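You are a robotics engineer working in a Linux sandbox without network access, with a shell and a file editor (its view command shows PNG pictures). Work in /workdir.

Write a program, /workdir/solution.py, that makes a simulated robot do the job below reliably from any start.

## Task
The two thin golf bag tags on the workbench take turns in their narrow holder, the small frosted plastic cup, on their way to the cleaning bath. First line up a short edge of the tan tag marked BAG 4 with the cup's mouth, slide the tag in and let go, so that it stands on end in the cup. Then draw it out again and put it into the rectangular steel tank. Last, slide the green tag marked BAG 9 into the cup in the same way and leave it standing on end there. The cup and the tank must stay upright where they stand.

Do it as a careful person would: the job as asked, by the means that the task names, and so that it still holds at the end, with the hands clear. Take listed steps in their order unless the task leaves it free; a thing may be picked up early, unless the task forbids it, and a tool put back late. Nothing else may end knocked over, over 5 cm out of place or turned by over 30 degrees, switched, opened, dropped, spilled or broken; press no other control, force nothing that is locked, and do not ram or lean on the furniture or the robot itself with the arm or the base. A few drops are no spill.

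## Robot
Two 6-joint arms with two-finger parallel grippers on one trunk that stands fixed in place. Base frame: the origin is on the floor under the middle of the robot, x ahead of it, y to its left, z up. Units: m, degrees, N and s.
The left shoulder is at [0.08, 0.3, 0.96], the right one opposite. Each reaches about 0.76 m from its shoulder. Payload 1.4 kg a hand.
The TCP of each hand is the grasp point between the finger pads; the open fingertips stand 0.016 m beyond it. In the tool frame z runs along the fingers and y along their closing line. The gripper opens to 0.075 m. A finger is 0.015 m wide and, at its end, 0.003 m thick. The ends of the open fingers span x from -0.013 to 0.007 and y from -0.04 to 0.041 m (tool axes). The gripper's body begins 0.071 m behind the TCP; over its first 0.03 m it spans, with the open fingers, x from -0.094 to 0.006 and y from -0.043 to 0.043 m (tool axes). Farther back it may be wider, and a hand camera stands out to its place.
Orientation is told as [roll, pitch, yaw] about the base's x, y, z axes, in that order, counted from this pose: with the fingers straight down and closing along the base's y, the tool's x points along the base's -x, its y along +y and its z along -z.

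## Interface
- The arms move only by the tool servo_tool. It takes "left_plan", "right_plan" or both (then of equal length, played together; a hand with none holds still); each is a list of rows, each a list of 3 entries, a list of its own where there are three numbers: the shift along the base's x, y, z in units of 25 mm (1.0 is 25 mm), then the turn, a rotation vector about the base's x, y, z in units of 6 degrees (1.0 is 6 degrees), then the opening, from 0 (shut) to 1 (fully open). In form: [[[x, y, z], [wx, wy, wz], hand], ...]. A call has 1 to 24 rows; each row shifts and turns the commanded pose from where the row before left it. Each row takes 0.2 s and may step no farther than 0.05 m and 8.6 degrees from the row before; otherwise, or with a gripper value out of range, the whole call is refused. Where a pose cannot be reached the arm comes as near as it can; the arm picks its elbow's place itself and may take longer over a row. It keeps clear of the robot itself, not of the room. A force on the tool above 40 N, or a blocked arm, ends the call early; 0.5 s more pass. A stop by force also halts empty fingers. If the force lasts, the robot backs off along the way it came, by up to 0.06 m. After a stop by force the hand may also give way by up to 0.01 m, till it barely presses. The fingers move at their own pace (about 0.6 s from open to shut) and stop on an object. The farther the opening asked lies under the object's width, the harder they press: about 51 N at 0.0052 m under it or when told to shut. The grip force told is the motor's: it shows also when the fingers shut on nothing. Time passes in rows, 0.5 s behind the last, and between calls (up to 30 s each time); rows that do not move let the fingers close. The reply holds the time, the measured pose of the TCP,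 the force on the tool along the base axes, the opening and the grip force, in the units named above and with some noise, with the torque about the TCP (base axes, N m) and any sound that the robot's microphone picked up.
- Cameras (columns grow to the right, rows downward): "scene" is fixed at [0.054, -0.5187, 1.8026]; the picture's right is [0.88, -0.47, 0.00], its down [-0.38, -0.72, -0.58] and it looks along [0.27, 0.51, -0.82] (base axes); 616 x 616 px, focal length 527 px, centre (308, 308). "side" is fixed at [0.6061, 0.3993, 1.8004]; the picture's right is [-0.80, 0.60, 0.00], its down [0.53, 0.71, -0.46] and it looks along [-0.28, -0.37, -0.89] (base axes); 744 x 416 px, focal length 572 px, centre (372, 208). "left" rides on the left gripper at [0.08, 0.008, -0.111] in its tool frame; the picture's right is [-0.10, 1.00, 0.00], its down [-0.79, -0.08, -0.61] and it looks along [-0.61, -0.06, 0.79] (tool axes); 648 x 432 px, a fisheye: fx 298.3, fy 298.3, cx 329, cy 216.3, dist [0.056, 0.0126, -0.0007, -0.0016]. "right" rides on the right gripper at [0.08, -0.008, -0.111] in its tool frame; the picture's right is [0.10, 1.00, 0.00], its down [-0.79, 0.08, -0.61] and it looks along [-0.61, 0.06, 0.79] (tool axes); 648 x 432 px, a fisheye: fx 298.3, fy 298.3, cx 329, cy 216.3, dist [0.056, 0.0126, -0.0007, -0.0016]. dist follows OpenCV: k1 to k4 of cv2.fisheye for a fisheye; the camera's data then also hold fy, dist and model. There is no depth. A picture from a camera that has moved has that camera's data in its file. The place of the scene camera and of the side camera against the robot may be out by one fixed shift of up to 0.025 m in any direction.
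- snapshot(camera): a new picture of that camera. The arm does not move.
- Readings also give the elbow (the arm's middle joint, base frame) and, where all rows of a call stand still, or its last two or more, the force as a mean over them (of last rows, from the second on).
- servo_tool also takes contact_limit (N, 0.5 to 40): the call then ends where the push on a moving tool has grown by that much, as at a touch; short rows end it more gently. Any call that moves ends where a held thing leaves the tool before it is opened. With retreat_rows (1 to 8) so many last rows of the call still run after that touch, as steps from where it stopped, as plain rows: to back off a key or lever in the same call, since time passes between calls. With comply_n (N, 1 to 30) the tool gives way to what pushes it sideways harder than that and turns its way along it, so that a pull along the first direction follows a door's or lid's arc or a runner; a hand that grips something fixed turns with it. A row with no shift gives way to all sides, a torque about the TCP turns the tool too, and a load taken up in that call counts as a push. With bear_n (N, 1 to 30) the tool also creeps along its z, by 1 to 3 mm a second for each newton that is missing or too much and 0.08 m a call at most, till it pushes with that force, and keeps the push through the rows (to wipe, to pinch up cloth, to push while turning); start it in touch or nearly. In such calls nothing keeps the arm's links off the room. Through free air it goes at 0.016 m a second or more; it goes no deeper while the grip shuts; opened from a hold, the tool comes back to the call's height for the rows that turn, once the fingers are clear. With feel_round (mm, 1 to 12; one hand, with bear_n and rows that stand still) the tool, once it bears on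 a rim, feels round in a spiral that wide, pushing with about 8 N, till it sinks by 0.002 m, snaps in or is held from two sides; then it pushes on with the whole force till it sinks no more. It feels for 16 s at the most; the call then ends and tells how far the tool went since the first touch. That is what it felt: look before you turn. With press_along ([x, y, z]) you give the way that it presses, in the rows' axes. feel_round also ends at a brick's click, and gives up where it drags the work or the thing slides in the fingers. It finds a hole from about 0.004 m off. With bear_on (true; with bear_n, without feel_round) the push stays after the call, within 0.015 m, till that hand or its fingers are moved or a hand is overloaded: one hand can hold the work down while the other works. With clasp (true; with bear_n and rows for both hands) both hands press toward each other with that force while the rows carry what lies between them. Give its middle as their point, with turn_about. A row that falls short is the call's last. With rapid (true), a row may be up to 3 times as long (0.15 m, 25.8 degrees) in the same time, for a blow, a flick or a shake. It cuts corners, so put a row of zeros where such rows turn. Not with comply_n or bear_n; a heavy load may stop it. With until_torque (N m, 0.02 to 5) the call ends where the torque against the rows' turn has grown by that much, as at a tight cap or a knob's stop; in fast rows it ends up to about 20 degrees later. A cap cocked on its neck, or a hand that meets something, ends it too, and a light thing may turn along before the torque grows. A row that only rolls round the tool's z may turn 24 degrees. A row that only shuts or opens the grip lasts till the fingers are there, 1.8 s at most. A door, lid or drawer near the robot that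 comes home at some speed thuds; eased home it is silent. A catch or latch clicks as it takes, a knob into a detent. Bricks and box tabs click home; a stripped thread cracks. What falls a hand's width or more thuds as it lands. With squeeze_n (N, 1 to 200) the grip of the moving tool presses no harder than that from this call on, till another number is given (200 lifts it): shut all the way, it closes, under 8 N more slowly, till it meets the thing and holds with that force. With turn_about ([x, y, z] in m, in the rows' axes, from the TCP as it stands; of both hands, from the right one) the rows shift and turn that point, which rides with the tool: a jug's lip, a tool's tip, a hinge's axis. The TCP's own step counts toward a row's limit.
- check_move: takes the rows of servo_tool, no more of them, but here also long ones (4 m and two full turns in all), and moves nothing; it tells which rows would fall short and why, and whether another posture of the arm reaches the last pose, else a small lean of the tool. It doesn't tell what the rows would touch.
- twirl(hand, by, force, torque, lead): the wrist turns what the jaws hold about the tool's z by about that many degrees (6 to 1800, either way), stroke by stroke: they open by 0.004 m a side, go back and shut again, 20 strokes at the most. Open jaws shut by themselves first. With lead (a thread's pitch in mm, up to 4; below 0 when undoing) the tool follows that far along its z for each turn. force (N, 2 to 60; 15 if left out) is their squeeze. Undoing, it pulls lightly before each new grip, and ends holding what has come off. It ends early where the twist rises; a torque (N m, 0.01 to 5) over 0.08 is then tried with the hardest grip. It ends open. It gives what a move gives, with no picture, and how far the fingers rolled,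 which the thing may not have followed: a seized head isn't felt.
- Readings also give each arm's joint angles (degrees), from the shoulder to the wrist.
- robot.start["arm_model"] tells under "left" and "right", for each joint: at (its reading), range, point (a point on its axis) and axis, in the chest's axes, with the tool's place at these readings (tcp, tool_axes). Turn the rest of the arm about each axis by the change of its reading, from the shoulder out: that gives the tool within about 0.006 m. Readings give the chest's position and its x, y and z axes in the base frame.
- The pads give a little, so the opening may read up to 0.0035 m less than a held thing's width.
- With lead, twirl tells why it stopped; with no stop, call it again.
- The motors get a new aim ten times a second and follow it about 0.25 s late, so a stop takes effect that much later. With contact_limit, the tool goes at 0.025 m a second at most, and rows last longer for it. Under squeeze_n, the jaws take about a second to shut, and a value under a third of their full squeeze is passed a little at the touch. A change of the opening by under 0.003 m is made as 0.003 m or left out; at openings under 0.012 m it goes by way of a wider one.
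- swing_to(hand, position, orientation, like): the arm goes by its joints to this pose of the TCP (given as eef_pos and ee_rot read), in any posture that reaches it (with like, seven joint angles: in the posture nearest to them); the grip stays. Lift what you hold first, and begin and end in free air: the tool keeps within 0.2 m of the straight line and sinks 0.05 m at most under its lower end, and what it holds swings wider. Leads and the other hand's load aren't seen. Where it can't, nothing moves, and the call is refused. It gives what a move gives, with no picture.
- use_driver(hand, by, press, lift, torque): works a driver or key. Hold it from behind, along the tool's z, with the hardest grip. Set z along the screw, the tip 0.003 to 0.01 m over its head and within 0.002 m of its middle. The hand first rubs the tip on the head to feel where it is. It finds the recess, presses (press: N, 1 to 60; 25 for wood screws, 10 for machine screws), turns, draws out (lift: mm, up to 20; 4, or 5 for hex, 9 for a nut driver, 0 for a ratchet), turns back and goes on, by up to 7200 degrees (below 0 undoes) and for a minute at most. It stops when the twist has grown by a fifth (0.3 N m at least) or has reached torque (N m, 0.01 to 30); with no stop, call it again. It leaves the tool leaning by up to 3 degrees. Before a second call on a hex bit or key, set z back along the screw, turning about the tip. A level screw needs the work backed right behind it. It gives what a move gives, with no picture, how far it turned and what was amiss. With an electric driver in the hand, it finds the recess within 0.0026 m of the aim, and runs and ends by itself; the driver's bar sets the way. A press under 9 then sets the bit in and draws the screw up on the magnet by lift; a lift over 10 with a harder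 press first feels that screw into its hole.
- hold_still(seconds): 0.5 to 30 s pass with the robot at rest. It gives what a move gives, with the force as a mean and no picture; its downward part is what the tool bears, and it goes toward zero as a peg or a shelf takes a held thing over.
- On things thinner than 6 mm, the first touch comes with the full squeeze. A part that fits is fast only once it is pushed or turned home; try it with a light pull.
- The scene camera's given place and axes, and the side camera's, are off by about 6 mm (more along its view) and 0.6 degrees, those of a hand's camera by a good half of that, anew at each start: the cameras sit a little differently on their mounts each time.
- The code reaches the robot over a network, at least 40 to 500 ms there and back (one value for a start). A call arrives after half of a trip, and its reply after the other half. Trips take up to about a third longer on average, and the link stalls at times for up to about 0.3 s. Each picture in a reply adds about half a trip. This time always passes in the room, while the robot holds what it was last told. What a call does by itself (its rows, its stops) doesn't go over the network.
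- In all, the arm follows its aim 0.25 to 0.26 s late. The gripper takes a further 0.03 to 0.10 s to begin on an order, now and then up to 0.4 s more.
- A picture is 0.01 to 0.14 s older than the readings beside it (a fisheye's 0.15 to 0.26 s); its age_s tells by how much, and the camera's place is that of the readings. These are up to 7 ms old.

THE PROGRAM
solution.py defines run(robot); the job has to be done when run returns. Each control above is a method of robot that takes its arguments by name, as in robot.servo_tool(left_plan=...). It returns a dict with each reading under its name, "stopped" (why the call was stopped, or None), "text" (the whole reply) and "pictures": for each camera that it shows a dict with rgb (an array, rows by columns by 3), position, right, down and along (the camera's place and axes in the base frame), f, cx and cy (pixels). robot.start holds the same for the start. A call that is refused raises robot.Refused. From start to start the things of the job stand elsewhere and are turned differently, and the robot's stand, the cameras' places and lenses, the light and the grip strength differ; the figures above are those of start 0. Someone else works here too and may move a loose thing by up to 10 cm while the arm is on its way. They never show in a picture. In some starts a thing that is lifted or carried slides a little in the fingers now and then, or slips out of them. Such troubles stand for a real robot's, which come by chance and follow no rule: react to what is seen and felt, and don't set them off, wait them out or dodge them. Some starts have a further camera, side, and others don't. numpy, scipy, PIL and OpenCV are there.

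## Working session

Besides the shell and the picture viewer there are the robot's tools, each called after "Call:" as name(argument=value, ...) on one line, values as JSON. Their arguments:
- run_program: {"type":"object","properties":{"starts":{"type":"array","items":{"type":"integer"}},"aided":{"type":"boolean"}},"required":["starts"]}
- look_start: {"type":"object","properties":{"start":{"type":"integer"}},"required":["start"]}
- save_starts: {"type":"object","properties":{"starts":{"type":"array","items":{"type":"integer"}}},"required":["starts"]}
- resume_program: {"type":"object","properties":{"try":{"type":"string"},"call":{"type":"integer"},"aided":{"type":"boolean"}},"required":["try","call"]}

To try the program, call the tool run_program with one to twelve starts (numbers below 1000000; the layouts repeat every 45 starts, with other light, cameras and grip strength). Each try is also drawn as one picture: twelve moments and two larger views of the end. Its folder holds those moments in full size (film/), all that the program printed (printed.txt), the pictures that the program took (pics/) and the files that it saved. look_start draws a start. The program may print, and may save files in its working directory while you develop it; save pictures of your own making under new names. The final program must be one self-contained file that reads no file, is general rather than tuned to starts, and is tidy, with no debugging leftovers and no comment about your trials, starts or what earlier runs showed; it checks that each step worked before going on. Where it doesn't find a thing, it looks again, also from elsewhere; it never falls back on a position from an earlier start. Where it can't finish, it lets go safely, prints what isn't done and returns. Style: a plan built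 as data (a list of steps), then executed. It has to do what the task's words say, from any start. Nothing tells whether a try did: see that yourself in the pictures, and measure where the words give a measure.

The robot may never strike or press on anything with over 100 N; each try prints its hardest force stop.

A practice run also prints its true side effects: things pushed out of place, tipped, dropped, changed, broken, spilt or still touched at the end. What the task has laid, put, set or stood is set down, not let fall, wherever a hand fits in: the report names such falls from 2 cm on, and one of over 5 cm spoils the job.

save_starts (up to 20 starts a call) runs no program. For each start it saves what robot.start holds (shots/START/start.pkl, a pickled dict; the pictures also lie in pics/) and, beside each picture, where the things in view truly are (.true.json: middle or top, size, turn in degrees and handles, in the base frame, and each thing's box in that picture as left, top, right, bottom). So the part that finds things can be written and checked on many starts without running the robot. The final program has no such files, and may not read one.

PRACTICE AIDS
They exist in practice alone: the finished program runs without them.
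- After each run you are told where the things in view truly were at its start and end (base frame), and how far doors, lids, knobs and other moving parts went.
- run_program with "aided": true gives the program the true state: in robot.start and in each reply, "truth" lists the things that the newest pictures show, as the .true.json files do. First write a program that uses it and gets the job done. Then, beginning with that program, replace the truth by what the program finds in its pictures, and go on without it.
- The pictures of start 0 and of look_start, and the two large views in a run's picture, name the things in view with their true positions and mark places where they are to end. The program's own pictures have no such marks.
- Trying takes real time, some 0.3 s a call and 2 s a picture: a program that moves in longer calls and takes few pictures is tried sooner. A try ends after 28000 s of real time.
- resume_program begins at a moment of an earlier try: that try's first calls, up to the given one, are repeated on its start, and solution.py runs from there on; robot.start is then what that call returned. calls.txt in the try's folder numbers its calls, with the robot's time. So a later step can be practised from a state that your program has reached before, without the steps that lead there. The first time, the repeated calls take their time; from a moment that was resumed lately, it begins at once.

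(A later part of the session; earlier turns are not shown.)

```bash
cd /workdir; ls; ls runs; wc -l src/*.py dev/*.py; cat src/1_geometry.py src/2_vision.py
```

```text
dev
pics
runs
shots
solution.py
src
start0
004_start0
005_start1
006_start1
007_start1
008_start1
009_start1
   174 src/1_geometry.py
   214 src/2_vision.py
   180 src/3_finding.py
   149 src/4_room.py
   219 src/5_hand.py
   178 src/6_planning.py
   222 src/7_job.py
    27 dev/base.py
    24 dev/cam.py
    10 dev/chk.py
    12 dev/crop.py
    16 dev/e1.py
    22 dev/e2.py
    52 dev/e3.py
     8 dev/ed.py
    48 dev/hook.py
    19 dev/jl.py
    37 dev/kin.py
    14 dev/mont.py
    10 dev/moves.py
    45 dev/pre.py
    13 dev/summ.py
     6 dev/t1.py
    18 dev/t10.py
     9 dev/t11.py
    14 dev/t12.py
    10 dev/t13.py
    13 dev/t14.py
     7 dev/t15.py
    16 dev/t16.py
    30 dev/t17.py
    13 dev/t18.py
    14 dev/t19.py
    15 dev/t2.py
    40 dev/t20.py
    10 dev/t21.py
    23 dev/t22.py
    15 dev/t23.py
    14 dev/t24.py
    26 dev/t25.py
    10 dev/t26.py
    22 dev/t27.py
     8 dev/t28.py
    18 dev/t3.py
     9 dev/t4.py
    35 dev/t5.py
    15 dev/t6.py
    11 dev/t7.py
    61 dev/t8.py
    22 dev/t9.py
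     8 dev/tile.py
    15 dev/truth.py
  2220 total
"""Stand two bag tags in turn in a narrow cup; the first goes on into the steel tank.

A tag is pinched by its long edges at one end with the hand leaning back, so
that a quarter turn of the wrist hangs it over the cup. It is drawn out again by
its faces. Every close move is made relative to what the hand's camera sees,
since the joint readings are off by millimetres and degrees.

Units are metres and degrees. A pose is a pair (position, rotation matrix).
"""
import itertools

import cv2
import numpy as np
from scipy.ndimage import gaussian_filter, map_coordinates
from scipy.spatial.transform import Rotation

# ---------------------------------------------------------------- the things

BENCH = 0.88
TAGS = ("tan", "green")
TAG_LENGTH, TAG_WIDTH, TAG_THICK = 0.084, 0.05, 0.005
LABEL_LENGTH, LABEL_WIDTH = 0.06, 0.028
CUP_HEIGHT, CUP_WALL = 0.09, 0.002
CUP_RIM, CUP_FOOT = 0.0312, 0.0284  # radii at the middle of the wall
TANK_LENGTH, TANK_WIDTH, TANK_HEIGHT, TANK_HANDLES = 0.15, 0.11, 0.069, 0.1
FLOOR = 0.004  # thickness of the bottom of the cup and of the tank

# ---------------------------------------------------------------- geometry

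X, Y, Z = np.eye(3)
HAND_DOWN = np.diag([-1.0, 1.0, -1.0])


def turn(axis, degrees):
    return Rotation.from_rotvec(np.multiply.outer(degrees, axis), degrees=True).as_matrix()


def rotvec(rot):
    return Rotation.from_matrix(rot).as_rotvec(degrees=True)


def norm(v):
    return np.linalg.norm(v, axis=-1)


def unit(v):
    return v / np.maximum(norm(v), 1e-12)[..., None]


def heading(degrees):
    a = np.radians(degrees)
    return np.stack([np.cos(a), np.sin(a), 0 * a], -1)


def azimuth(v):
    return np.degrees(np.arctan2(v[..., 1], v[..., 0]))


def dot(a, b):
    return np.sum(a * b, -1)


def angle_between(a, b):
    return np.degrees(np.arctan2(norm(np.cross(a, b)), dot(a, b)))


def align(a, b):
    """The smallest rotation that takes direction a to direction b."""
    return turn(unit(np.cross(a, b)), angle_between(a, b))


def orthonormal(matrix):
    u, _, vt = np.linalg.svd(np.asarray(matrix, float))
    return u @ vt


def hand_rotation(towards, tilt):
    """Fingers tilted from straight down towards an azimuth, the camera behind them."""
    return turn(Z, towards) @ turn(Y, -tilt) @ HAND_DOWN


def rotate(rot, v):
    return np.einsum("...ij,...j->...i", rot, v)


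def compose(a, b):
    return a[0] + rotate(a[1], b[0]), a[1] @ b[1]


def invert(pose):
    back = np.swapaxes(pose[1], -1, -2)
    return -rotate(back, pose[0]), back


def place(pose, points):
    """Points of a thing's own frame as they lie when it has this pose, or each of many poses."""
    if np.ndim(pose[0]) > 1:
        return pose[0][:, None] + points @ np.swapaxes(pose[1], -1, -2)
    return pose[0] + points @ pose[1].T


def shifted(pose, by):
    return pose[0] + by, pose[1]


def pick(poses, index):
    return poses[0][index], poses[1][index]


def grid(*axes):
    return np.stack(np.meshgrid(*axes, indexing="ij"), -1).reshape(-1, len(axes))


def span(reach, step):
    n = int(round(reach / step))
    return np.arange(-n, n + 1) * step


# ---------------------------------------------------------------- kinematics

SIDES = {"left": 1, "right": -1}
UPPER_ARM, FOREARM, WRIST_LINK, SHOULDER_OUT, ELBOW_ZERO = 0.264, 0.2522, 0.0741, 0.02, 13.8
WRIST_IN_TOOL = np.array([-0.044, 0.0, -0.1662])
JOINT_LOW = np.array([-140.0, -88.0, 26.0, -88.0, -88.0, -118.0])
JOINT_HIGH = np.array([140.0, 118.0, 175.0, 88.0, 88.0, 118.0])


def arm_base(hand):
    return np.array([0.06, 0.3 * SIDES[hand], 0.96])


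def joints_for(hand, pose):
    """Inverse kinematics with the elbow up; the arm is left straight if it falls short."""
    position, rot = pose
    wrist = position + rot @ WRIST_IN_TOOL - arm_base(hand)
    swing = azimuth(wrist)
    out, across = heading(swing), heading(swing + 90)
    fingers = rot[..., 2]
    pitch = np.arctan2(dot(fingers, out), -fingers[..., 2])
    reach = dot(wrist, out) - SHOULDER_OUT - WRIST_LINK * np.sin(pitch)
    rise = wrist[..., 2] + WRIST_LINK * np.cos(pitch)
    length = np.clip(np.hypot(reach, rise), 0.05, UPPER_ARM + FOREARM - 1e-9)
    at_shoulder = np.arccos((UPPER_ARM**2 + length**2 - FOREARM**2) / (2 * UPPER_ARM * length))
    at_elbow = np.arccos((UPPER_ARM**2 + FOREARM**2 - length**2) / (2 * UPPER_ARM * FOREARM))
    shoulder = np.degrees(np.arctan2(reach, rise) - at_shoulder)
    elbow = 180 - np.degrees(at_elbow) + ELBOW_ZERO
    hinge = out * np.cos(pitch)[..., None] + Z * np.sin(pitch)[..., None]
    return np.stack([swing, shoulder, elbow, 180 - np.degrees(pitch) - shoulder - elbow,
                     np.degrees(np.arcsin(np.clip(dot(fingers, across), -1, 1))),
                     np.degrees(np.arctan2(-dot(rot[..., 1], hinge), -dot(rot[..., 0], hinge)))], -1)


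def slack(joints):
    """Degrees left to the nearest joint limit or to the stretched arm."""
    return np.minimum(joints - JOINT_LOW, JOINT_HIGH - joints).min(-1)


def forward(hand, joints):
    """Tool positions, tool rotations and points along the arm for rows of joint angles."""
    swing, shoulder, elbow, bend, yaw, roll = np.atleast_2d(joints).T
    out = heading(swing)

    def link(length, from_up):
        a = np.radians(from_up)[:, None]
        return length * (out * np.sin(a) + Z * np.cos(a))

    at_elbow = arm_base(hand) + SHOULDER_OUT * out + link(UPPER_ARM, shoulder)
    at_bend = at_elbow + link(FOREARM, shoulder + elbow - ELBOW_ZERO)
    down = shoulder + elbow + bend
    wrist = at_bend + link(WRIST_LINK, down)
    rot = turn(Z, swing) @ turn(Y, down - 180) @ turn(X, yaw) @ HAND_DOWN @ turn(Z, -roll)
    links = [at_elbow, (at_elbow + at_bend) / 2, at_bend, wrist, wrist + link(0.04, down - 90)]
    return wrist - rot @ WRIST_IN_TOOL, rot, np.stack(links, 1)


# ---------------------------------------------------------------- cameras

class View:
    """A picture, its lens, the camera's pose and the pixels that show the room."""

    def __init__(self, picture, pose=None):
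        self.picture = picture
        axes = np.array([picture["right"], picture["down"], picture["along"]]).T
        self.pose = pose or (np.array(picture["position"], float), orthonormal(axes))
        self.focal, self.centre = picture["f"], np.array([picture["cx"], picture["cy"]])
        self.dist = picture.get("dist")
        rgb = gaussian_filter(np.asarray(picture["rgb"], np.float32), (0.6, 0.6, 0))
        self.red, self.green, self.blue = np.moveaxis(rgb, -1, 0).copy()
        self.veil = self.blue - 0.5 * self.red  # high on frosted plastic, low on wood
        self.grey = 100 * np.minimum(np.log((self.blue + 8) / (self.red + 8)), 0)
        self.clear = np.zeros(self.red.shape, np.uint8)
        self.clear[2:-2, 2:-2] = 1

    def project(self, points):
        return self.project_local((points - self.pose[0]) @ self.pose[1])

    def project_local(self, local):
        if self.dist is None:
            return self.centre + self.focal * local[..., :2] / np.maximum(local[..., 2:], 1e-3)
        radius = np.maximum(np.hypot(local[..., 0], local[..., 1]), 1e-9)
        angle = np.arctan2(radius, local[..., 2])
        bent = angle * np.polyval([*self.dist[::-1], 1.0], np.minimum(angle, 1.6) ** 2)
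        return self.centre + (self.focal * bent / radius)[..., None] * local[..., :2]

    def sees(self, pixels):
        height, width = self.clear.shape
        column = np.clip(np.rint(pixels[..., 0]), 0, width - 1).astype(int)
        row = np.clip(np.rint(pixels[..., 1]), 0, height - 1).astype(int)
        return self.clear[row, column] > 0

    def cover(self, points, border=3):
        """Mark what lies behind the hull of these points as hidden."""
        hull = cv2.convexHull(np.rint(self.project(points)).astype(np.int32))
        cv2.fillConvexPoly(self.clear, hull, 0)
        cv2.polylines(self.clear, [hull], True, 0, 2 * border)

    def pixel_size(self, point):
        return norm(point - self.pose[0]) / self.focal


def sample(image, pixels):
    return map_coordinates(image, [pixels[..., 1], pixels[..., 0]], order=1, mode="nearest")


# ---------------------------------------------------------------- outlines

class Outline:
    """Points on a thing's edges, with the edges' directions and their darker sides.

    Points marked as ridge lie on a thin bright line instead of on a step.
    """

    def __init__(self, points, along, outward, ridge=False):
        self.points, self.along, self.outward = points, along, outward
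        self.ridge = np.broadcast_to(ridge, len(along))

    def __add__(self, other):
        return Outline(*(np.concatenate([getattr(self, name), getattr(other, name)])
                         for name in ("points", "along", "outward", "ridge")))


def segment(start, end, outward, count):
    share = (np.arange(count)[:, None] + 0.5) / count
    start, end = np.array(start, float), np.array(end, float)
    return Outline(start + share * (end - start), np.tile(unit(end - start), (count, 1)),
                   np.tile(outward, (count, 1)))


def rectangle(length, width, z, corner, counts):
    a, b = length / 2, width / 2
    sides = [segment((corner - a, s * b, z), (a - corner, s * b, z), s * Y, counts[0]) for s in (1, -1)]
    sides += [segment((s * a, corner - b, z), (s * a, b - corner, z), s * X, counts[1]) for s in (1, -1)]
    return sum(sides[1:], sides[0])


def arc(radius, z, angles, ridge=False):
    return Outline(radius * heading(angles) + z * Z, heading(angles + 90), heading(angles), ridge)


LABEL = rectangle(LABEL_LENGTH, LABEL_WIDTH, TAG_THICK / 2, 0.002, (16, 12))
TAG_EDGE = rectangle(TAG_LENGTH - 0.001, TAG_WIDTH - 0.001, 0, 0.004, (14, 12))  # the edges are rounded
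TANK_MOUTH = rectangle(TANK_LENGTH, TANK_WIDTH, TANK_HEIGHT, 0.012, (20, 14))


def tag_outline(eye):
    """A tag's silhouette, seen from a point (or each of many) in its own frame."""
    sight = eye[..., None, :] - TAG_EDGE.points
    face = -np.sign(dot(sight, TAG_EDGE.outward) * sight[..., 2])[..., None] * Z
    return Outline(TAG_EDGE.points + 0.4 * TAG_THICK * face, TAG_EDGE.along, TAG_EDGE.outward + face)


def cup_outline(eye):
    """The cup's rim, floor and two flanks, seen from a point in its own frame."""
    facing = azimuth(eye)
    radius = CUP_FOOT + (CUP_RIM - CUP_FOOT) * eye[2] / CUP_HEIGHT
    graze = np.degrees(np.arccos(min(radius / max(norm(eye[:2]), 1e-6), 0.9)))
    outline = arc(CUP_RIM, CUP_HEIGHT, facing + np.arange(0, 360, 5.0), ridge=True)
    outline += arc(CUP_FOOT - CUP_WALL / 2, FLOOR, facing + np.arange(0, 360, 12.0))
    for side in (heading(facing + graze), heading(facing - graze)):
        outline += segment((CUP_FOOT + CUP_WALL / 4) * side + FLOOR * Z,
                           (CUP_RIM + CUP_WALL / 4) * side + CUP_HEIGHT * Z, side, 10)
    return outline


def edge_normals(view, pose, outline):
    points = place(pose, outline.points)
    pixels = view.project(points)
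    along = view.project(points + 1e-4 * outline.along @ pose[1].T) - pixels
    outward = view.project(points + 1e-4 * outline.outward @ pose[1].T) - pixels
    normals = unit(along[:, ::-1] * [1, -1])
    return pixels, normals * np.where(dot(normals, outward) < 0, -1, 1)[:, None]


def edge_strength(image, pixels, normals, ridge, thickness):
    """How clearly the image steps down along the normals or, for a ridge, shows a bright line."""
    def at(offset):
        return sample(image, pixels + offset * normals)

    strength = at(-1) - at(1)
    if ridge.any():
        flanks = at(-thickness), at(thickness)
        strength = np.where(ridge, 2 * at(0) - 1.5 * np.maximum(*flanks) - 0.5 * np.minimum(*flanks), strength)
    return np.maximum(strength, 0)


def fit(view, image, shape, pose, spread, off, weakest, noise=0.35, in_sight=0.5):
    """Move a pose till a shape (an outline, or a function of the eye) lies on the picture's edges.

    spread tells how unsure the pose is (three shifts, three turns), off how far to search.
    Returns the pose and the share that matches of the outline in sight, of which in_sight is expected.
    """
    def outline_at(at):
        return shape(place(invert(at), view.pose[0])) if callable(shape) else shape

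    outline, scale = outline_at(pose), np.array(spread, float)
    points = place(pose, outline.points)
    middle = points.mean(0)
    pixel = view.pixel_size(middle)
    thickness = max(1.5, CUP_WALL / pixel)

    across = span(off, 1.5 * pixel)
    shifts = grid(across, across, span(off, 8 * pixel)) @ align(Z, middle - view.pose[0]).T
    pixels = view.project(points + shifts[:, None])
    strength = edge_strength(image, pixels, edge_normals(view, pose, outline)[1], outline.ridge, thickness)
    shift = shifts[np.argmax(np.sum(np.minimum(strength, 3 * weakest) * view.sees(pixels), 1))]
    state = np.append(shift / scale[:3], np.zeros(3))

    def posed(x):
        spin = Rotation.from_rotvec((x * scale)[3:], degrees=True).as_matrix()
        return middle + (x * scale)[:3] + spin @ (pose[0] - middle), spin @ pose[1]

    for width in (5, 3.5, 2.5, 1.5):
        outline = outline_at(posed(state))
        pixels, normals = edge_normals(view, posed(state), outline)
        offsets = span(width, 0.25)
        profiles = edge_strength(image, pixels + offsets[:, None, None] * normals, normals, outline.ridge, thickness)
        strength, peaks = profiles.max(0), offsets[profiles.argmax(0)]
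        weights = np.maximum(profiles - 0.5 * strength, 0) * (abs(offsets[:, None] - peaks) < 2) + 1e-9
        targets = pixels + (offsets @ weights / weights.sum(0))[:, None] * normals
        seen = view.sees(pixels + 2 * normals) & view.sees(pixels - 2 * normals)
        trust = seen * np.clip(strength / weakest - 0.5, 0, 1) / noise**2

        def misses(x):
            return dot(view.project(place(posed(x), outline.points)) - targets, normals)

        for tolerance in np.geomspace(width, 1.5 * noise, 4):
            miss = misses(state)
            slopes = np.stack([(misses(state + 1e-3 * e) - miss) / 1e-3 for e in np.eye(6)], 1)
            weights = trust / (1 + (miss / tolerance) ** 2) ** 2
            state = state - np.linalg.solve(slopes.T @ (slopes * weights[:, None]) + np.eye(6),
                                            slopes.T @ (weights * miss) + state)
    matched = seen & (strength > weakest) & (abs(misses(state)) < 3 * noise)
    return posed(state), matched.sum() / max(seen.sum(), in_sight * len(seen))


# ---------------------------------------------------------------- the hand's camera

FINGER_EDGE = np.array([[-39.7, 1.3, -25.3], [-16.9, 0, 1.7], [-4.7, 0, 15.1], [4.7, 0, 15.2], [5.7, 2.5, 17.5],
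                        [6.2, 3.9, 8.7], [7.2, 6.9, -13.3], [7.2, 14.5, -31.3], [7.2, 22.1, -49.3]]) / 1000
FINGERTIP = 0.016 * Z


def drawn_mount(hand):
    """Pose of the hand's camera in the tool frame, as designed."""
    s = SIDES[hand]
    axes = [[-0.0975 * s, -0.787, -0.6091], [0.9952, -0.0771 * s, -0.0597 * s], [0, -0.612, 0.7908]]
    return np.array([0.0804, 0.0079 * s, -0.1107]), orthonormal(axes)


def finger_edge(side, opening):
    return (FINGER_EDGE + opening / 2 * Y) * [1, side, 1]


def finger_outline(eye, opening):
    pieces = []
    for side in (1, -1):
        edge = finger_edge(side, opening)
        for a, b, count in zip(edge, edge[1:], (5, 5, 3, 1, 2, 6, 4, 4)):
            pieces.append(segment(a, b, unit(side * np.cross(b - a, a - eye)), count))
    return sum(pieces[1:], pieces[0])


def measure_mount(hand, picture, opening):
    """The camera's true pose on the hand, from the fingers' outline, and the share that matched."""
    view = View(picture, drawn_mount(hand))
    outline = finger_outline(view.pose[0], opening)
    fingers, share = fit(view, -view.red, outline, (np.zeros(3), np.eye(3)), [0.003] * 3 + [0.2] * 3, 0.009, 14)
    return compose(invert(fingers), view.pose), share
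```

```bash
cd /workdir; cat src/3_finding.py src/4_room.py
```

```text
# ---------------------------------------------------------------- finding the things

def box_loop(length, width, z, corner, counts):
    a, b = length / 2, width / 2
    xs, ys = np.linspace(corner - a, a - corner, counts[0]), np.linspace(corner - b, b - corner, counts[1])
    return np.vstack([grid(xs, [-b], [z]), grid([a], ys, [z]), grid(xs[::-1], [b], [z]), grid([-a], ys[::-1], [z])])


LABEL_LOOP = box_loop(LABEL_LENGTH, LABEL_WIDTH, TAG_THICK / 2, 0.004, (8, 4))
BORDER_LOOP = box_loop(0.072, 0.039, TAG_THICK / 2, 0.004, (8, 4))
TEXT_AREA = grid(span(0.024, 0.002), span(0.01, 0.002), [TAG_THICK / 2])
TAG_TOP = grid([TAG_LENGTH / 2 - 0.002], span(0.018, 0.003), [0])
TANK_LOOP = box_loop(TANK_LENGTH, TANK_WIDTH, TANK_HEIGHT, 0.014, (9, 7))
TANK_INSIDE = grid(span(0.025, 0.025), span(0.025, 0.025), [TANK_HEIGHT])
FLOOR_LOOP = (CUP_FOOT - CUP_WALL / 2) * heading(np.arange(0, 360, 22.5)) + FLOOR * Z


def cup_loops(eye, feet):
    """The silhouettes of cups that stand at these points."""
    facing = azimuth(eye - feet)[:, None]
    graze = np.degrees(np.arccos(np.minimum(CUP_RIM / norm((eye - feet)[:, :2]), 0.9)))[:, None]
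    share = np.linspace(0.1, 0.9, 5)[:, None]
    radius = CUP_FOOT + share * (CUP_RIM - CUP_FOOT)
    near = CUP_FOOT * heading(facing + graze * np.linspace(-0.8, 0.8, 8))
    far = CUP_RIM * heading(facing + 180 + (180 - graze) * np.linspace(-0.85, 0.85, 10)) + CUP_HEIGHT * Z
    up, down = (radius * heading(facing + side * graze) + share * CUP_HEIGHT * Z for side in (1, -1))
    return feet[:, None] + np.concatenate([near, up, far, down[:, ::-1]], 1)


def stand_out(view, image, loops, gap, cap):
    """How much brighter closed loops of points are inside than outside, from -1 to 1."""
    pixels = view.project(loops)
    normals = unit((np.roll(pixels, -1, -2) - np.roll(pixels, 1, -2))[..., ::-1] * [1, -1])
    normals *= np.sign(dot(normals, pixels - pixels.mean(-2, keepdims=True)))[..., None]
    step = normals * np.maximum(gap / view.pixel_size(loops), 1.3)[..., None]
    inner, outer = pixels - step, pixels + step
    seen = view.sees(inner) & view.sees(outer)
    rise = np.clip((sample(image, inner) - sample(image, outer)) / cap, -1, 1)
    return np.sum(rise * seen, -1) / np.maximum(seen.sum(-1), 0.7 * seen.shape[-1])


def bright_places(view, image, area, step, probes, margin):
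    """Places in an area (middle, reach) where the image is brighter than the bench at the probes."""
    places = area[0] + grid(span(area[1][0], step), span(area[1][1], step), [0])
    pixels = view.project(places[:, None] + probes)
    seen = view.sees(pixels).any(1)
    values = np.median(sample(image, pixels[seen]), 1)
    return places[seen][values > np.percentile(values, 25) + margin] if seen.any() else places[:0]


def candidates(scores, places, yaws, count):
    """The poses with the best scores (by yaw and place) that lie apart, each with its score."""
    best, found = scores.max(0), []
    while len(found) < count and len(best) and best.max() > 0.4:
        k = best.argmax()
        found.append(((places[k], turn(Z, yaws[scores[:, k].argmax()])), best[k]))
        best[norm(places - places[k]) < 0.03] = 0
    return found


def flat_candidates(view, image, loop, places, yaw_step, gap, cap, count):
    yaws = np.arange(0.0, 180.0, yaw_step)
    scores = [stand_out(view, image, places[:, None] + loop @ turn(Z, yaw).T, gap, cap) for yaw in yaws]
    return candidates(np.array(scores), places, yaws, count)


def best_of(found, least):
    """The best of some pairs (pose, quality), or None if none is good enough."""
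    return max((pair for pair in found if pair[1] >= least), key=lambda pair: pair[1], default=None)


def standing(doubt):
    """Spread of a fit for a thing on the bench; doubt is the camera's error in height and tilt."""
    return [0.01, 0.01, doubt[0], doubt[1], doubt[1], 6]


def tag_colour(view, pose):
    """The name of the tag whose label lies at this pose, or None."""
    border, text = (view.project(place(pose, points)) for points in (BORDER_LOOP, TEXT_AREA))
    border, text = border[view.sees(border)], text[view.sees(text)]
    if min(len(border), len(text)) < 8:
        return None
    channels = view.red, view.green, view.blue
    light = sample(view.green, text)
    paper = np.array([np.median(sample(image, text[light >= np.percentile(light, 70)])) for image in channels])
    red, green, blue = np.array([np.median(sample(image, border)) for image in channels]) / np.maximum(paper, 1)
    if np.percentile(light, 8) > 0.85 * paper[1] or paper[2] < 0.55 * paper[0]:
        return None
    if green > 1.35 * red and green > 1.15 * blue:
        return "green"
    return "tan" if red > 0.5 and red > 1.03 * green and green > 1.15 * blue else None


def fit_label(view, pose, spread, off):
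    return fit(view, view.veil, LABEL, pose, spread, off, 10)


def find_tag(view, name, area, doubt):
    """A tag that lies face up in an area."""
    area = area[0] + TAG_THICK / 2 * Z, area[1]
    places = bright_places(view, view.veil, area, 0.004, 0.0105 * heading(np.arange(0, 360, 45)), 32)
    found = [fit_label(view, pose, standing(doubt), 0.003)
             for pose, _ in flat_candidates(view, view.veil, LABEL_LOOP, places, 12, 0.0035, 25, 6)]
    return best_of([pair for pair in found if tag_colour(view, pair[0]) == name], 0.85)


def tag_tint(view, name):
    """An image in which a tag is brighter than frosted plastic and steel."""
    return -view.veil if name == "tan" else view.green - view.red


def best_silhouette(view, image, poses, cap):
    """Of many poses for a tag, the one that stands out most from what lies around it, and by how much."""
    eye = rotate(np.swapaxes(poses[1], 1, 2), view.pose[0] - poses[0])
    outline = tag_outline(eye)
    across = unit(np.cross(outline.along, eye[:, None] - outline.points))
    across *= 0.0012 * np.sign(dot(across, outline.outward))[..., None]
    inner, outer = (view.project(place(poses, outline.points + side * across)) for side in (-1, 1))
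    seen = view.sees(inner) & view.sees(outer)
    rise = np.tanh((sample(image, inner) - sample(image, outer)) / cap)
    scores = np.sum(rise * seen, -1) / np.maximum(seen.sum(-1), 0.6 * seen.shape[-1])
    return pick(poses, scores.argmax()), scores.max()


def standing_pose(foot, facing, lean=0.0):
    """A tag on end: its x axis up, its z axis towards an azimuth, to which its top leans."""
    rot = turn(Z, facing) @ turn(Y, lean) @ np.array([Z, -Y, X]).T
    return foot + rot[..., 0] * TAG_LENGTH / 2, rot


def find_tag_in_cup(view, name, cup):
    facing, bottom, top, along = grid(np.arange(0, 180, 4.0), span(0.009, 0.003), span(0.015, 0.0015),
                                      span(0.002, 0.002)).T
    foot = cup[0] + FLOOR * Z + bottom[:, None] * heading(facing) + along[:, None] * heading(facing + 90)
    poses = standing_pose(foot, facing, np.degrees(np.arcsin((top - bottom) / TAG_LENGTH)))
    pose, score = best_silhouette(view, tag_tint(view, name), poses, 50)
    top = view.project(place(pose, TAG_TOP))
    red, green, blue = (np.median(sample(image, top)) for image in (view.red, view.green, view.blue))
    coloured = red > green > 1.3 * blue if name == "tan" else green > 1.2 * max(red, blue)
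    return (pose, score) if coloured and score > 0.12 else None


def fit_cup(view, pose, spread, off):
    in_sight = 0.28 if view.pixel_size(pose[0]) < 0.0008 else 0.5  # from close by, a held tag hides much of it
    return fit(view, view.veil, cup_outline, pose, spread, off, 3.5, in_sight=in_sight)


def find_cup(view, area, doubt):
    places = bright_places(view, view.veil, area, 0.004, FLOOR_LOOP[::4] * [0.6, 0.6, 1], 5)
    silhouette = stand_out(view, view.veil, cup_loops(view.pose[0], places), 0.004, 10)
    floor = stand_out(view, view.veil, places[:, None] + FLOOR_LOOP, 0.004, 10)
    found = []
    for pose, score in candidates(np.sqrt(np.maximum(silhouette, 0) * np.maximum(floor, 0))[None], places, [0.0], 5):
        pose, share = fit_cup(view, pose, standing(doubt), 0.005)
        close_up = view.pixel_size(pose[0]) < 0.0014
        found.append((pose, share * (0.85 if close_up else score)))
    return best_of(found, 0.52)


def fit_tank(view, pose, spread, off):
    return fit(view, view.grey, TANK_MOUTH, pose, spread, off, 4, 0.6)


def find_tank(view, area, doubt):
    steel = np.minimum(view.grey + 60, view.blue - 15)
    places = bright_places(view, steel, area, 0.008, TANK_INSIDE, 20)
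    found = []
    for pose, score in flat_candidates(view, view.grey, TANK_LOOP, places, 6, 0.007, 20, 3):
        pose, share = fit_tank(view, pose, standing((doubt[0] / 3, doubt[1])), 0.004)
        light = np.median(sample(view.blue, view.project(place(pose, TANK_INSIDE))))
        found.append((pose, score * share * min(light / 70, 1)))
    return best_of(found, 0.68)


def find(view, name, area, doubt):
    """A thing's pose and how well it matched, or None."""
    if name in TAGS:
        return find_tag(view, name, area, doubt)
    return {"cup": find_cup, "tank": find_tank}[name](view, area, doubt)

# ---------------------------------------------------------------- what is known of the bench

WORK_AREA = np.array([0.5, -0.05, BENCH]), (0.26, 0.6)
MAP_CELL, MAP_CORNER, MAP_SHAPE = 0.01, np.array([0.1, -1.0]), (85, 185)
CLUTTER_HEIGHT = 0.16  # assumed for whatever is not known to be bare wood
FIXED_CAMERA_DOUBT = 0.012, 1.0
FIXED_CAMERA_ERROR = 0.06

TAG_POINTS = grid(span(TAG_LENGTH / 2, TAG_LENGTH / 6), span(TAG_WIDTH / 2, TAG_WIDTH / 4), [0])
TAG_CORNERS = grid([-1, 1], [-1, 1], [-1, 1]) * [TAG_LENGTH, TAG_WIDTH, TAG_THICK] / 2
HULLS = {
    "tan": TAG_CORNERS,
    "green": TAG_CORNERS,
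    "cup": np.vstack([CUP_RIM * heading(np.arange(0, 360, 30.0)) + z * Z for z in (0, CUP_HEIGHT)]),
    "tank": grid([-TANK_LENGTH / 2, TANK_LENGTH / 2], [-TANK_WIDTH / 2, TANK_WIDTH / 2], [0, TANK_HANDLES]),
}


def outside(*excess):
    """Signed distance to a box, from how far a point lies beyond each pair of its faces."""
    excess = np.stack(np.broadcast_arrays(*excess), -1)
    return norm(np.maximum(excess, 0)) + np.minimum(excess.max(-1), 0)


def distance_to(name, pose, points, hollow=False):
    x, y, z = np.moveaxis((points - pose[0]) @ pose[1], -1, 0)
    if name == "cup":
        return outside(np.hypot(x, y) - CUP_RIM - CUP_WALL / 2, z - CUP_HEIGHT)
    if name in TAGS:
        return outside(abs(x) - TAG_LENGTH / 2, abs(y) - TAG_WIDTH / 2, abs(z) - TAG_THICK / 2)
    beyond = outside(abs(x) - TANK_LENGTH / 2 + 0.014, abs(y) - TANK_WIDTH / 2 + 0.014) - 0.014
    walls = outside(abs(beyond + 0.0015) - 0.0015 if hollow else beyond, z - TANK_HEIGHT)
    return np.minimum(walls, outside(abs(abs(x) - TANK_LENGTH / 2) - 0.003, abs(y) - 0.028, z - TANK_HANDLES))


def upright(pose):
    return pose[0], align(pose[1][:, 2], Z) @ pose[1]


def on_bench(view, name, pose):
    """Slide a thing along the line of sight till it stands on the bench."""
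    middle = place(pose, HULLS[name].mean(0))
    level = BENCH + (TAG_THICK / 2 if name in TAGS else 0)
    ray = middle - view.pose[0]
    return upright(shifted(pose, ray * (level - pose[0][2]) / ray[2]))


class Room:
    """The things' poses, and the parts of the bench that were seen to be bare."""

    def __init__(self, robot):
        self.robot = robot
        self.cameras = [name for name in ("scene", "side") if name in robot.start["pictures"]]
        self.things = {}
        self.sightings = {camera: {} for camera in self.cameras}
        self.offsets = {}
        self.bare = {}
        self.clutter = np.zeros(MAP_SHAPE)
        self.front = WORK_AREA[0][0]  # the bench is known to reach at least this far towards the robot

    def area_of(self, name, reach=0.14):
        if name not in self.things:
            return WORK_AREA
        return np.append(self.things[name][0][:2], BENCH), (reach, reach)

    def survey(self, names, pictures=None):
        """Look for things with the fixed cameras; returns the names of those that were seen."""
        pictures = pictures or {camera: self.robot.snapshot(camera=camera)["pictures"][camera]
                                for camera in self.cameras}
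        views = {camera: View(pictures[camera]) for camera in self.cameras}
        seen = []
        for name in names:
            found = {camera: find(view, name, self.area_of(name), FIXED_CAMERA_DOUBT) for camera, view in views.items()}
            poses = {camera: on_bench(views[camera], name, pair[0]) for camera, pair in found.items() if pair}
            if poses:
                self.adopt(name, poses, max(poses, key=lambda camera: found[camera][1]))
                seen.append(name)
        for camera, view in views.items():
            self.map_bare_wood(camera, view)
        self.map_clutter()
        self.front = min([self.front] + [self.things[name][0][0] for name in seen])
        return seen

    def adopt(self, name, poses, clearest):
        """Take a thing's pose from the cameras that agree with the clearest one."""
        agreeing = [camera for camera in poses if norm(poses[camera][0] - poses[clearest][0]) < 1.5 * FIXED_CAMERA_ERROR]
        places = [poses[camera][0] + self.offsets[camera] for camera in agreeing if camera in self.offsets]
        middle = np.mean(places or [poses[camera][0] for camera in agreeing], 0)
        if name in self.things and norm(middle - self.things[name][0]) > 0.02:
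            self.forget_sightings(name)
        self.things[name] = middle, poses[clearest][1]
        for camera in agreeing:
            self.sightings[camera][name] = poses[camera]
            self.offsets.setdefault(camera, middle - poses[camera][0])

    def forget_sightings(self, name):
        for sightings in self.sightings.values():
            sightings.pop(name, None)

    def forget(self, name):
        self.things.pop(name, None)
        self.forget_sightings(name)

    def anchor(self, name, pose):
        """A hand has measured a thing: move all that the fixed cameras told along with it."""
        shift = (pose[0] - self.things[name][0]) * [1, 1, 0] if name in self.things else np.inf * Z
        if norm(shift) < FIXED_CAMERA_ERROR:
            self.things = {other: shifted(old, shift) for other, old in self.things.items()}
            self.offsets = {camera: offset + shift for camera, offset in self.offsets.items()}
            self.front += shift[0]
            self.map_clutter()
        else:
            self.forget_sightings(name)
        self.things[name] = pose

    def map_bare_wood(self, camera, view):
        cells = np.append(MAP_CORNER, BENCH) + MAP_CELL * grid(*map(np.arange, MAP_SHAPE), [0])
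        pixels = view.project(cells)
        red, green, blue = (sample(image, pixels) + 8 for image in (view.red, view.green, view.blue))
        colour = np.stack([red, np.log(red / green), np.log(green / blue)], -1)
        in_sight = view.sees(pixels)
        warm = in_sight & (colour > [80, 0.12, 0.12]).all(1)
        red, warmth, yellowness = (colour / (np.median(colour[warm], 0) if warm.any() else np.inf)).T
        wood = (red > 0.4) & (warmth > 0.5) & (yellowness > 0.4) & (yellowness < 2 * warmth)
        for name, pose in self.sightings[camera].items():
            view.cover(place(pose, HULLS[name]), int(0.008 / view.pixel_size(pose[0])))
        self.bare[camera] = self.bare.get(camera, False) | in_sight & (wood | ~view.sees(pixels))

    def map_clutter(self):
        bare = np.zeros(MAP_SHAPE, bool)
        for camera, wood in self.bare.items():
            cells = np.rint(self.offsets.get(camera, Z)[:2] / MAP_CELL).astype(int)
            bare |= np.roll(wood.reshape(MAP_SHAPE), cells, (0, 1))
        self.clutter = np.clip(2.5 * gaussian_filter(1.0 - bare, 1.5) - 0.25, 0, 1)

    def clutter_at(self, points):
        cells = (np.maximum(points[..., :2], [self.front, -np.inf]) - MAP_CORNER) / MAP_CELL
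        return sample(self.clutter, cells[..., ::-1])

    def clearance(self, points, radii, ignore=(), hollow=False):
        """Least distance of rows of spheres to the known things."""
        gaps = [distance_to(name, pose, points, hollow) - radii
                for name, pose in self.things.items() if name not in ignore]
        return np.min(gaps, (0, -1)) if gaps else np.ones(points.shape[:-2])

    def intrusion(self, points, radii):
        """How deep rows of spheres may reach into unknown things."""
        return np.max(np.maximum(BENCH + CLUTTER_HEIGHT + radii - points[..., 2], 0) * self.clutter_at(points), -1)
```

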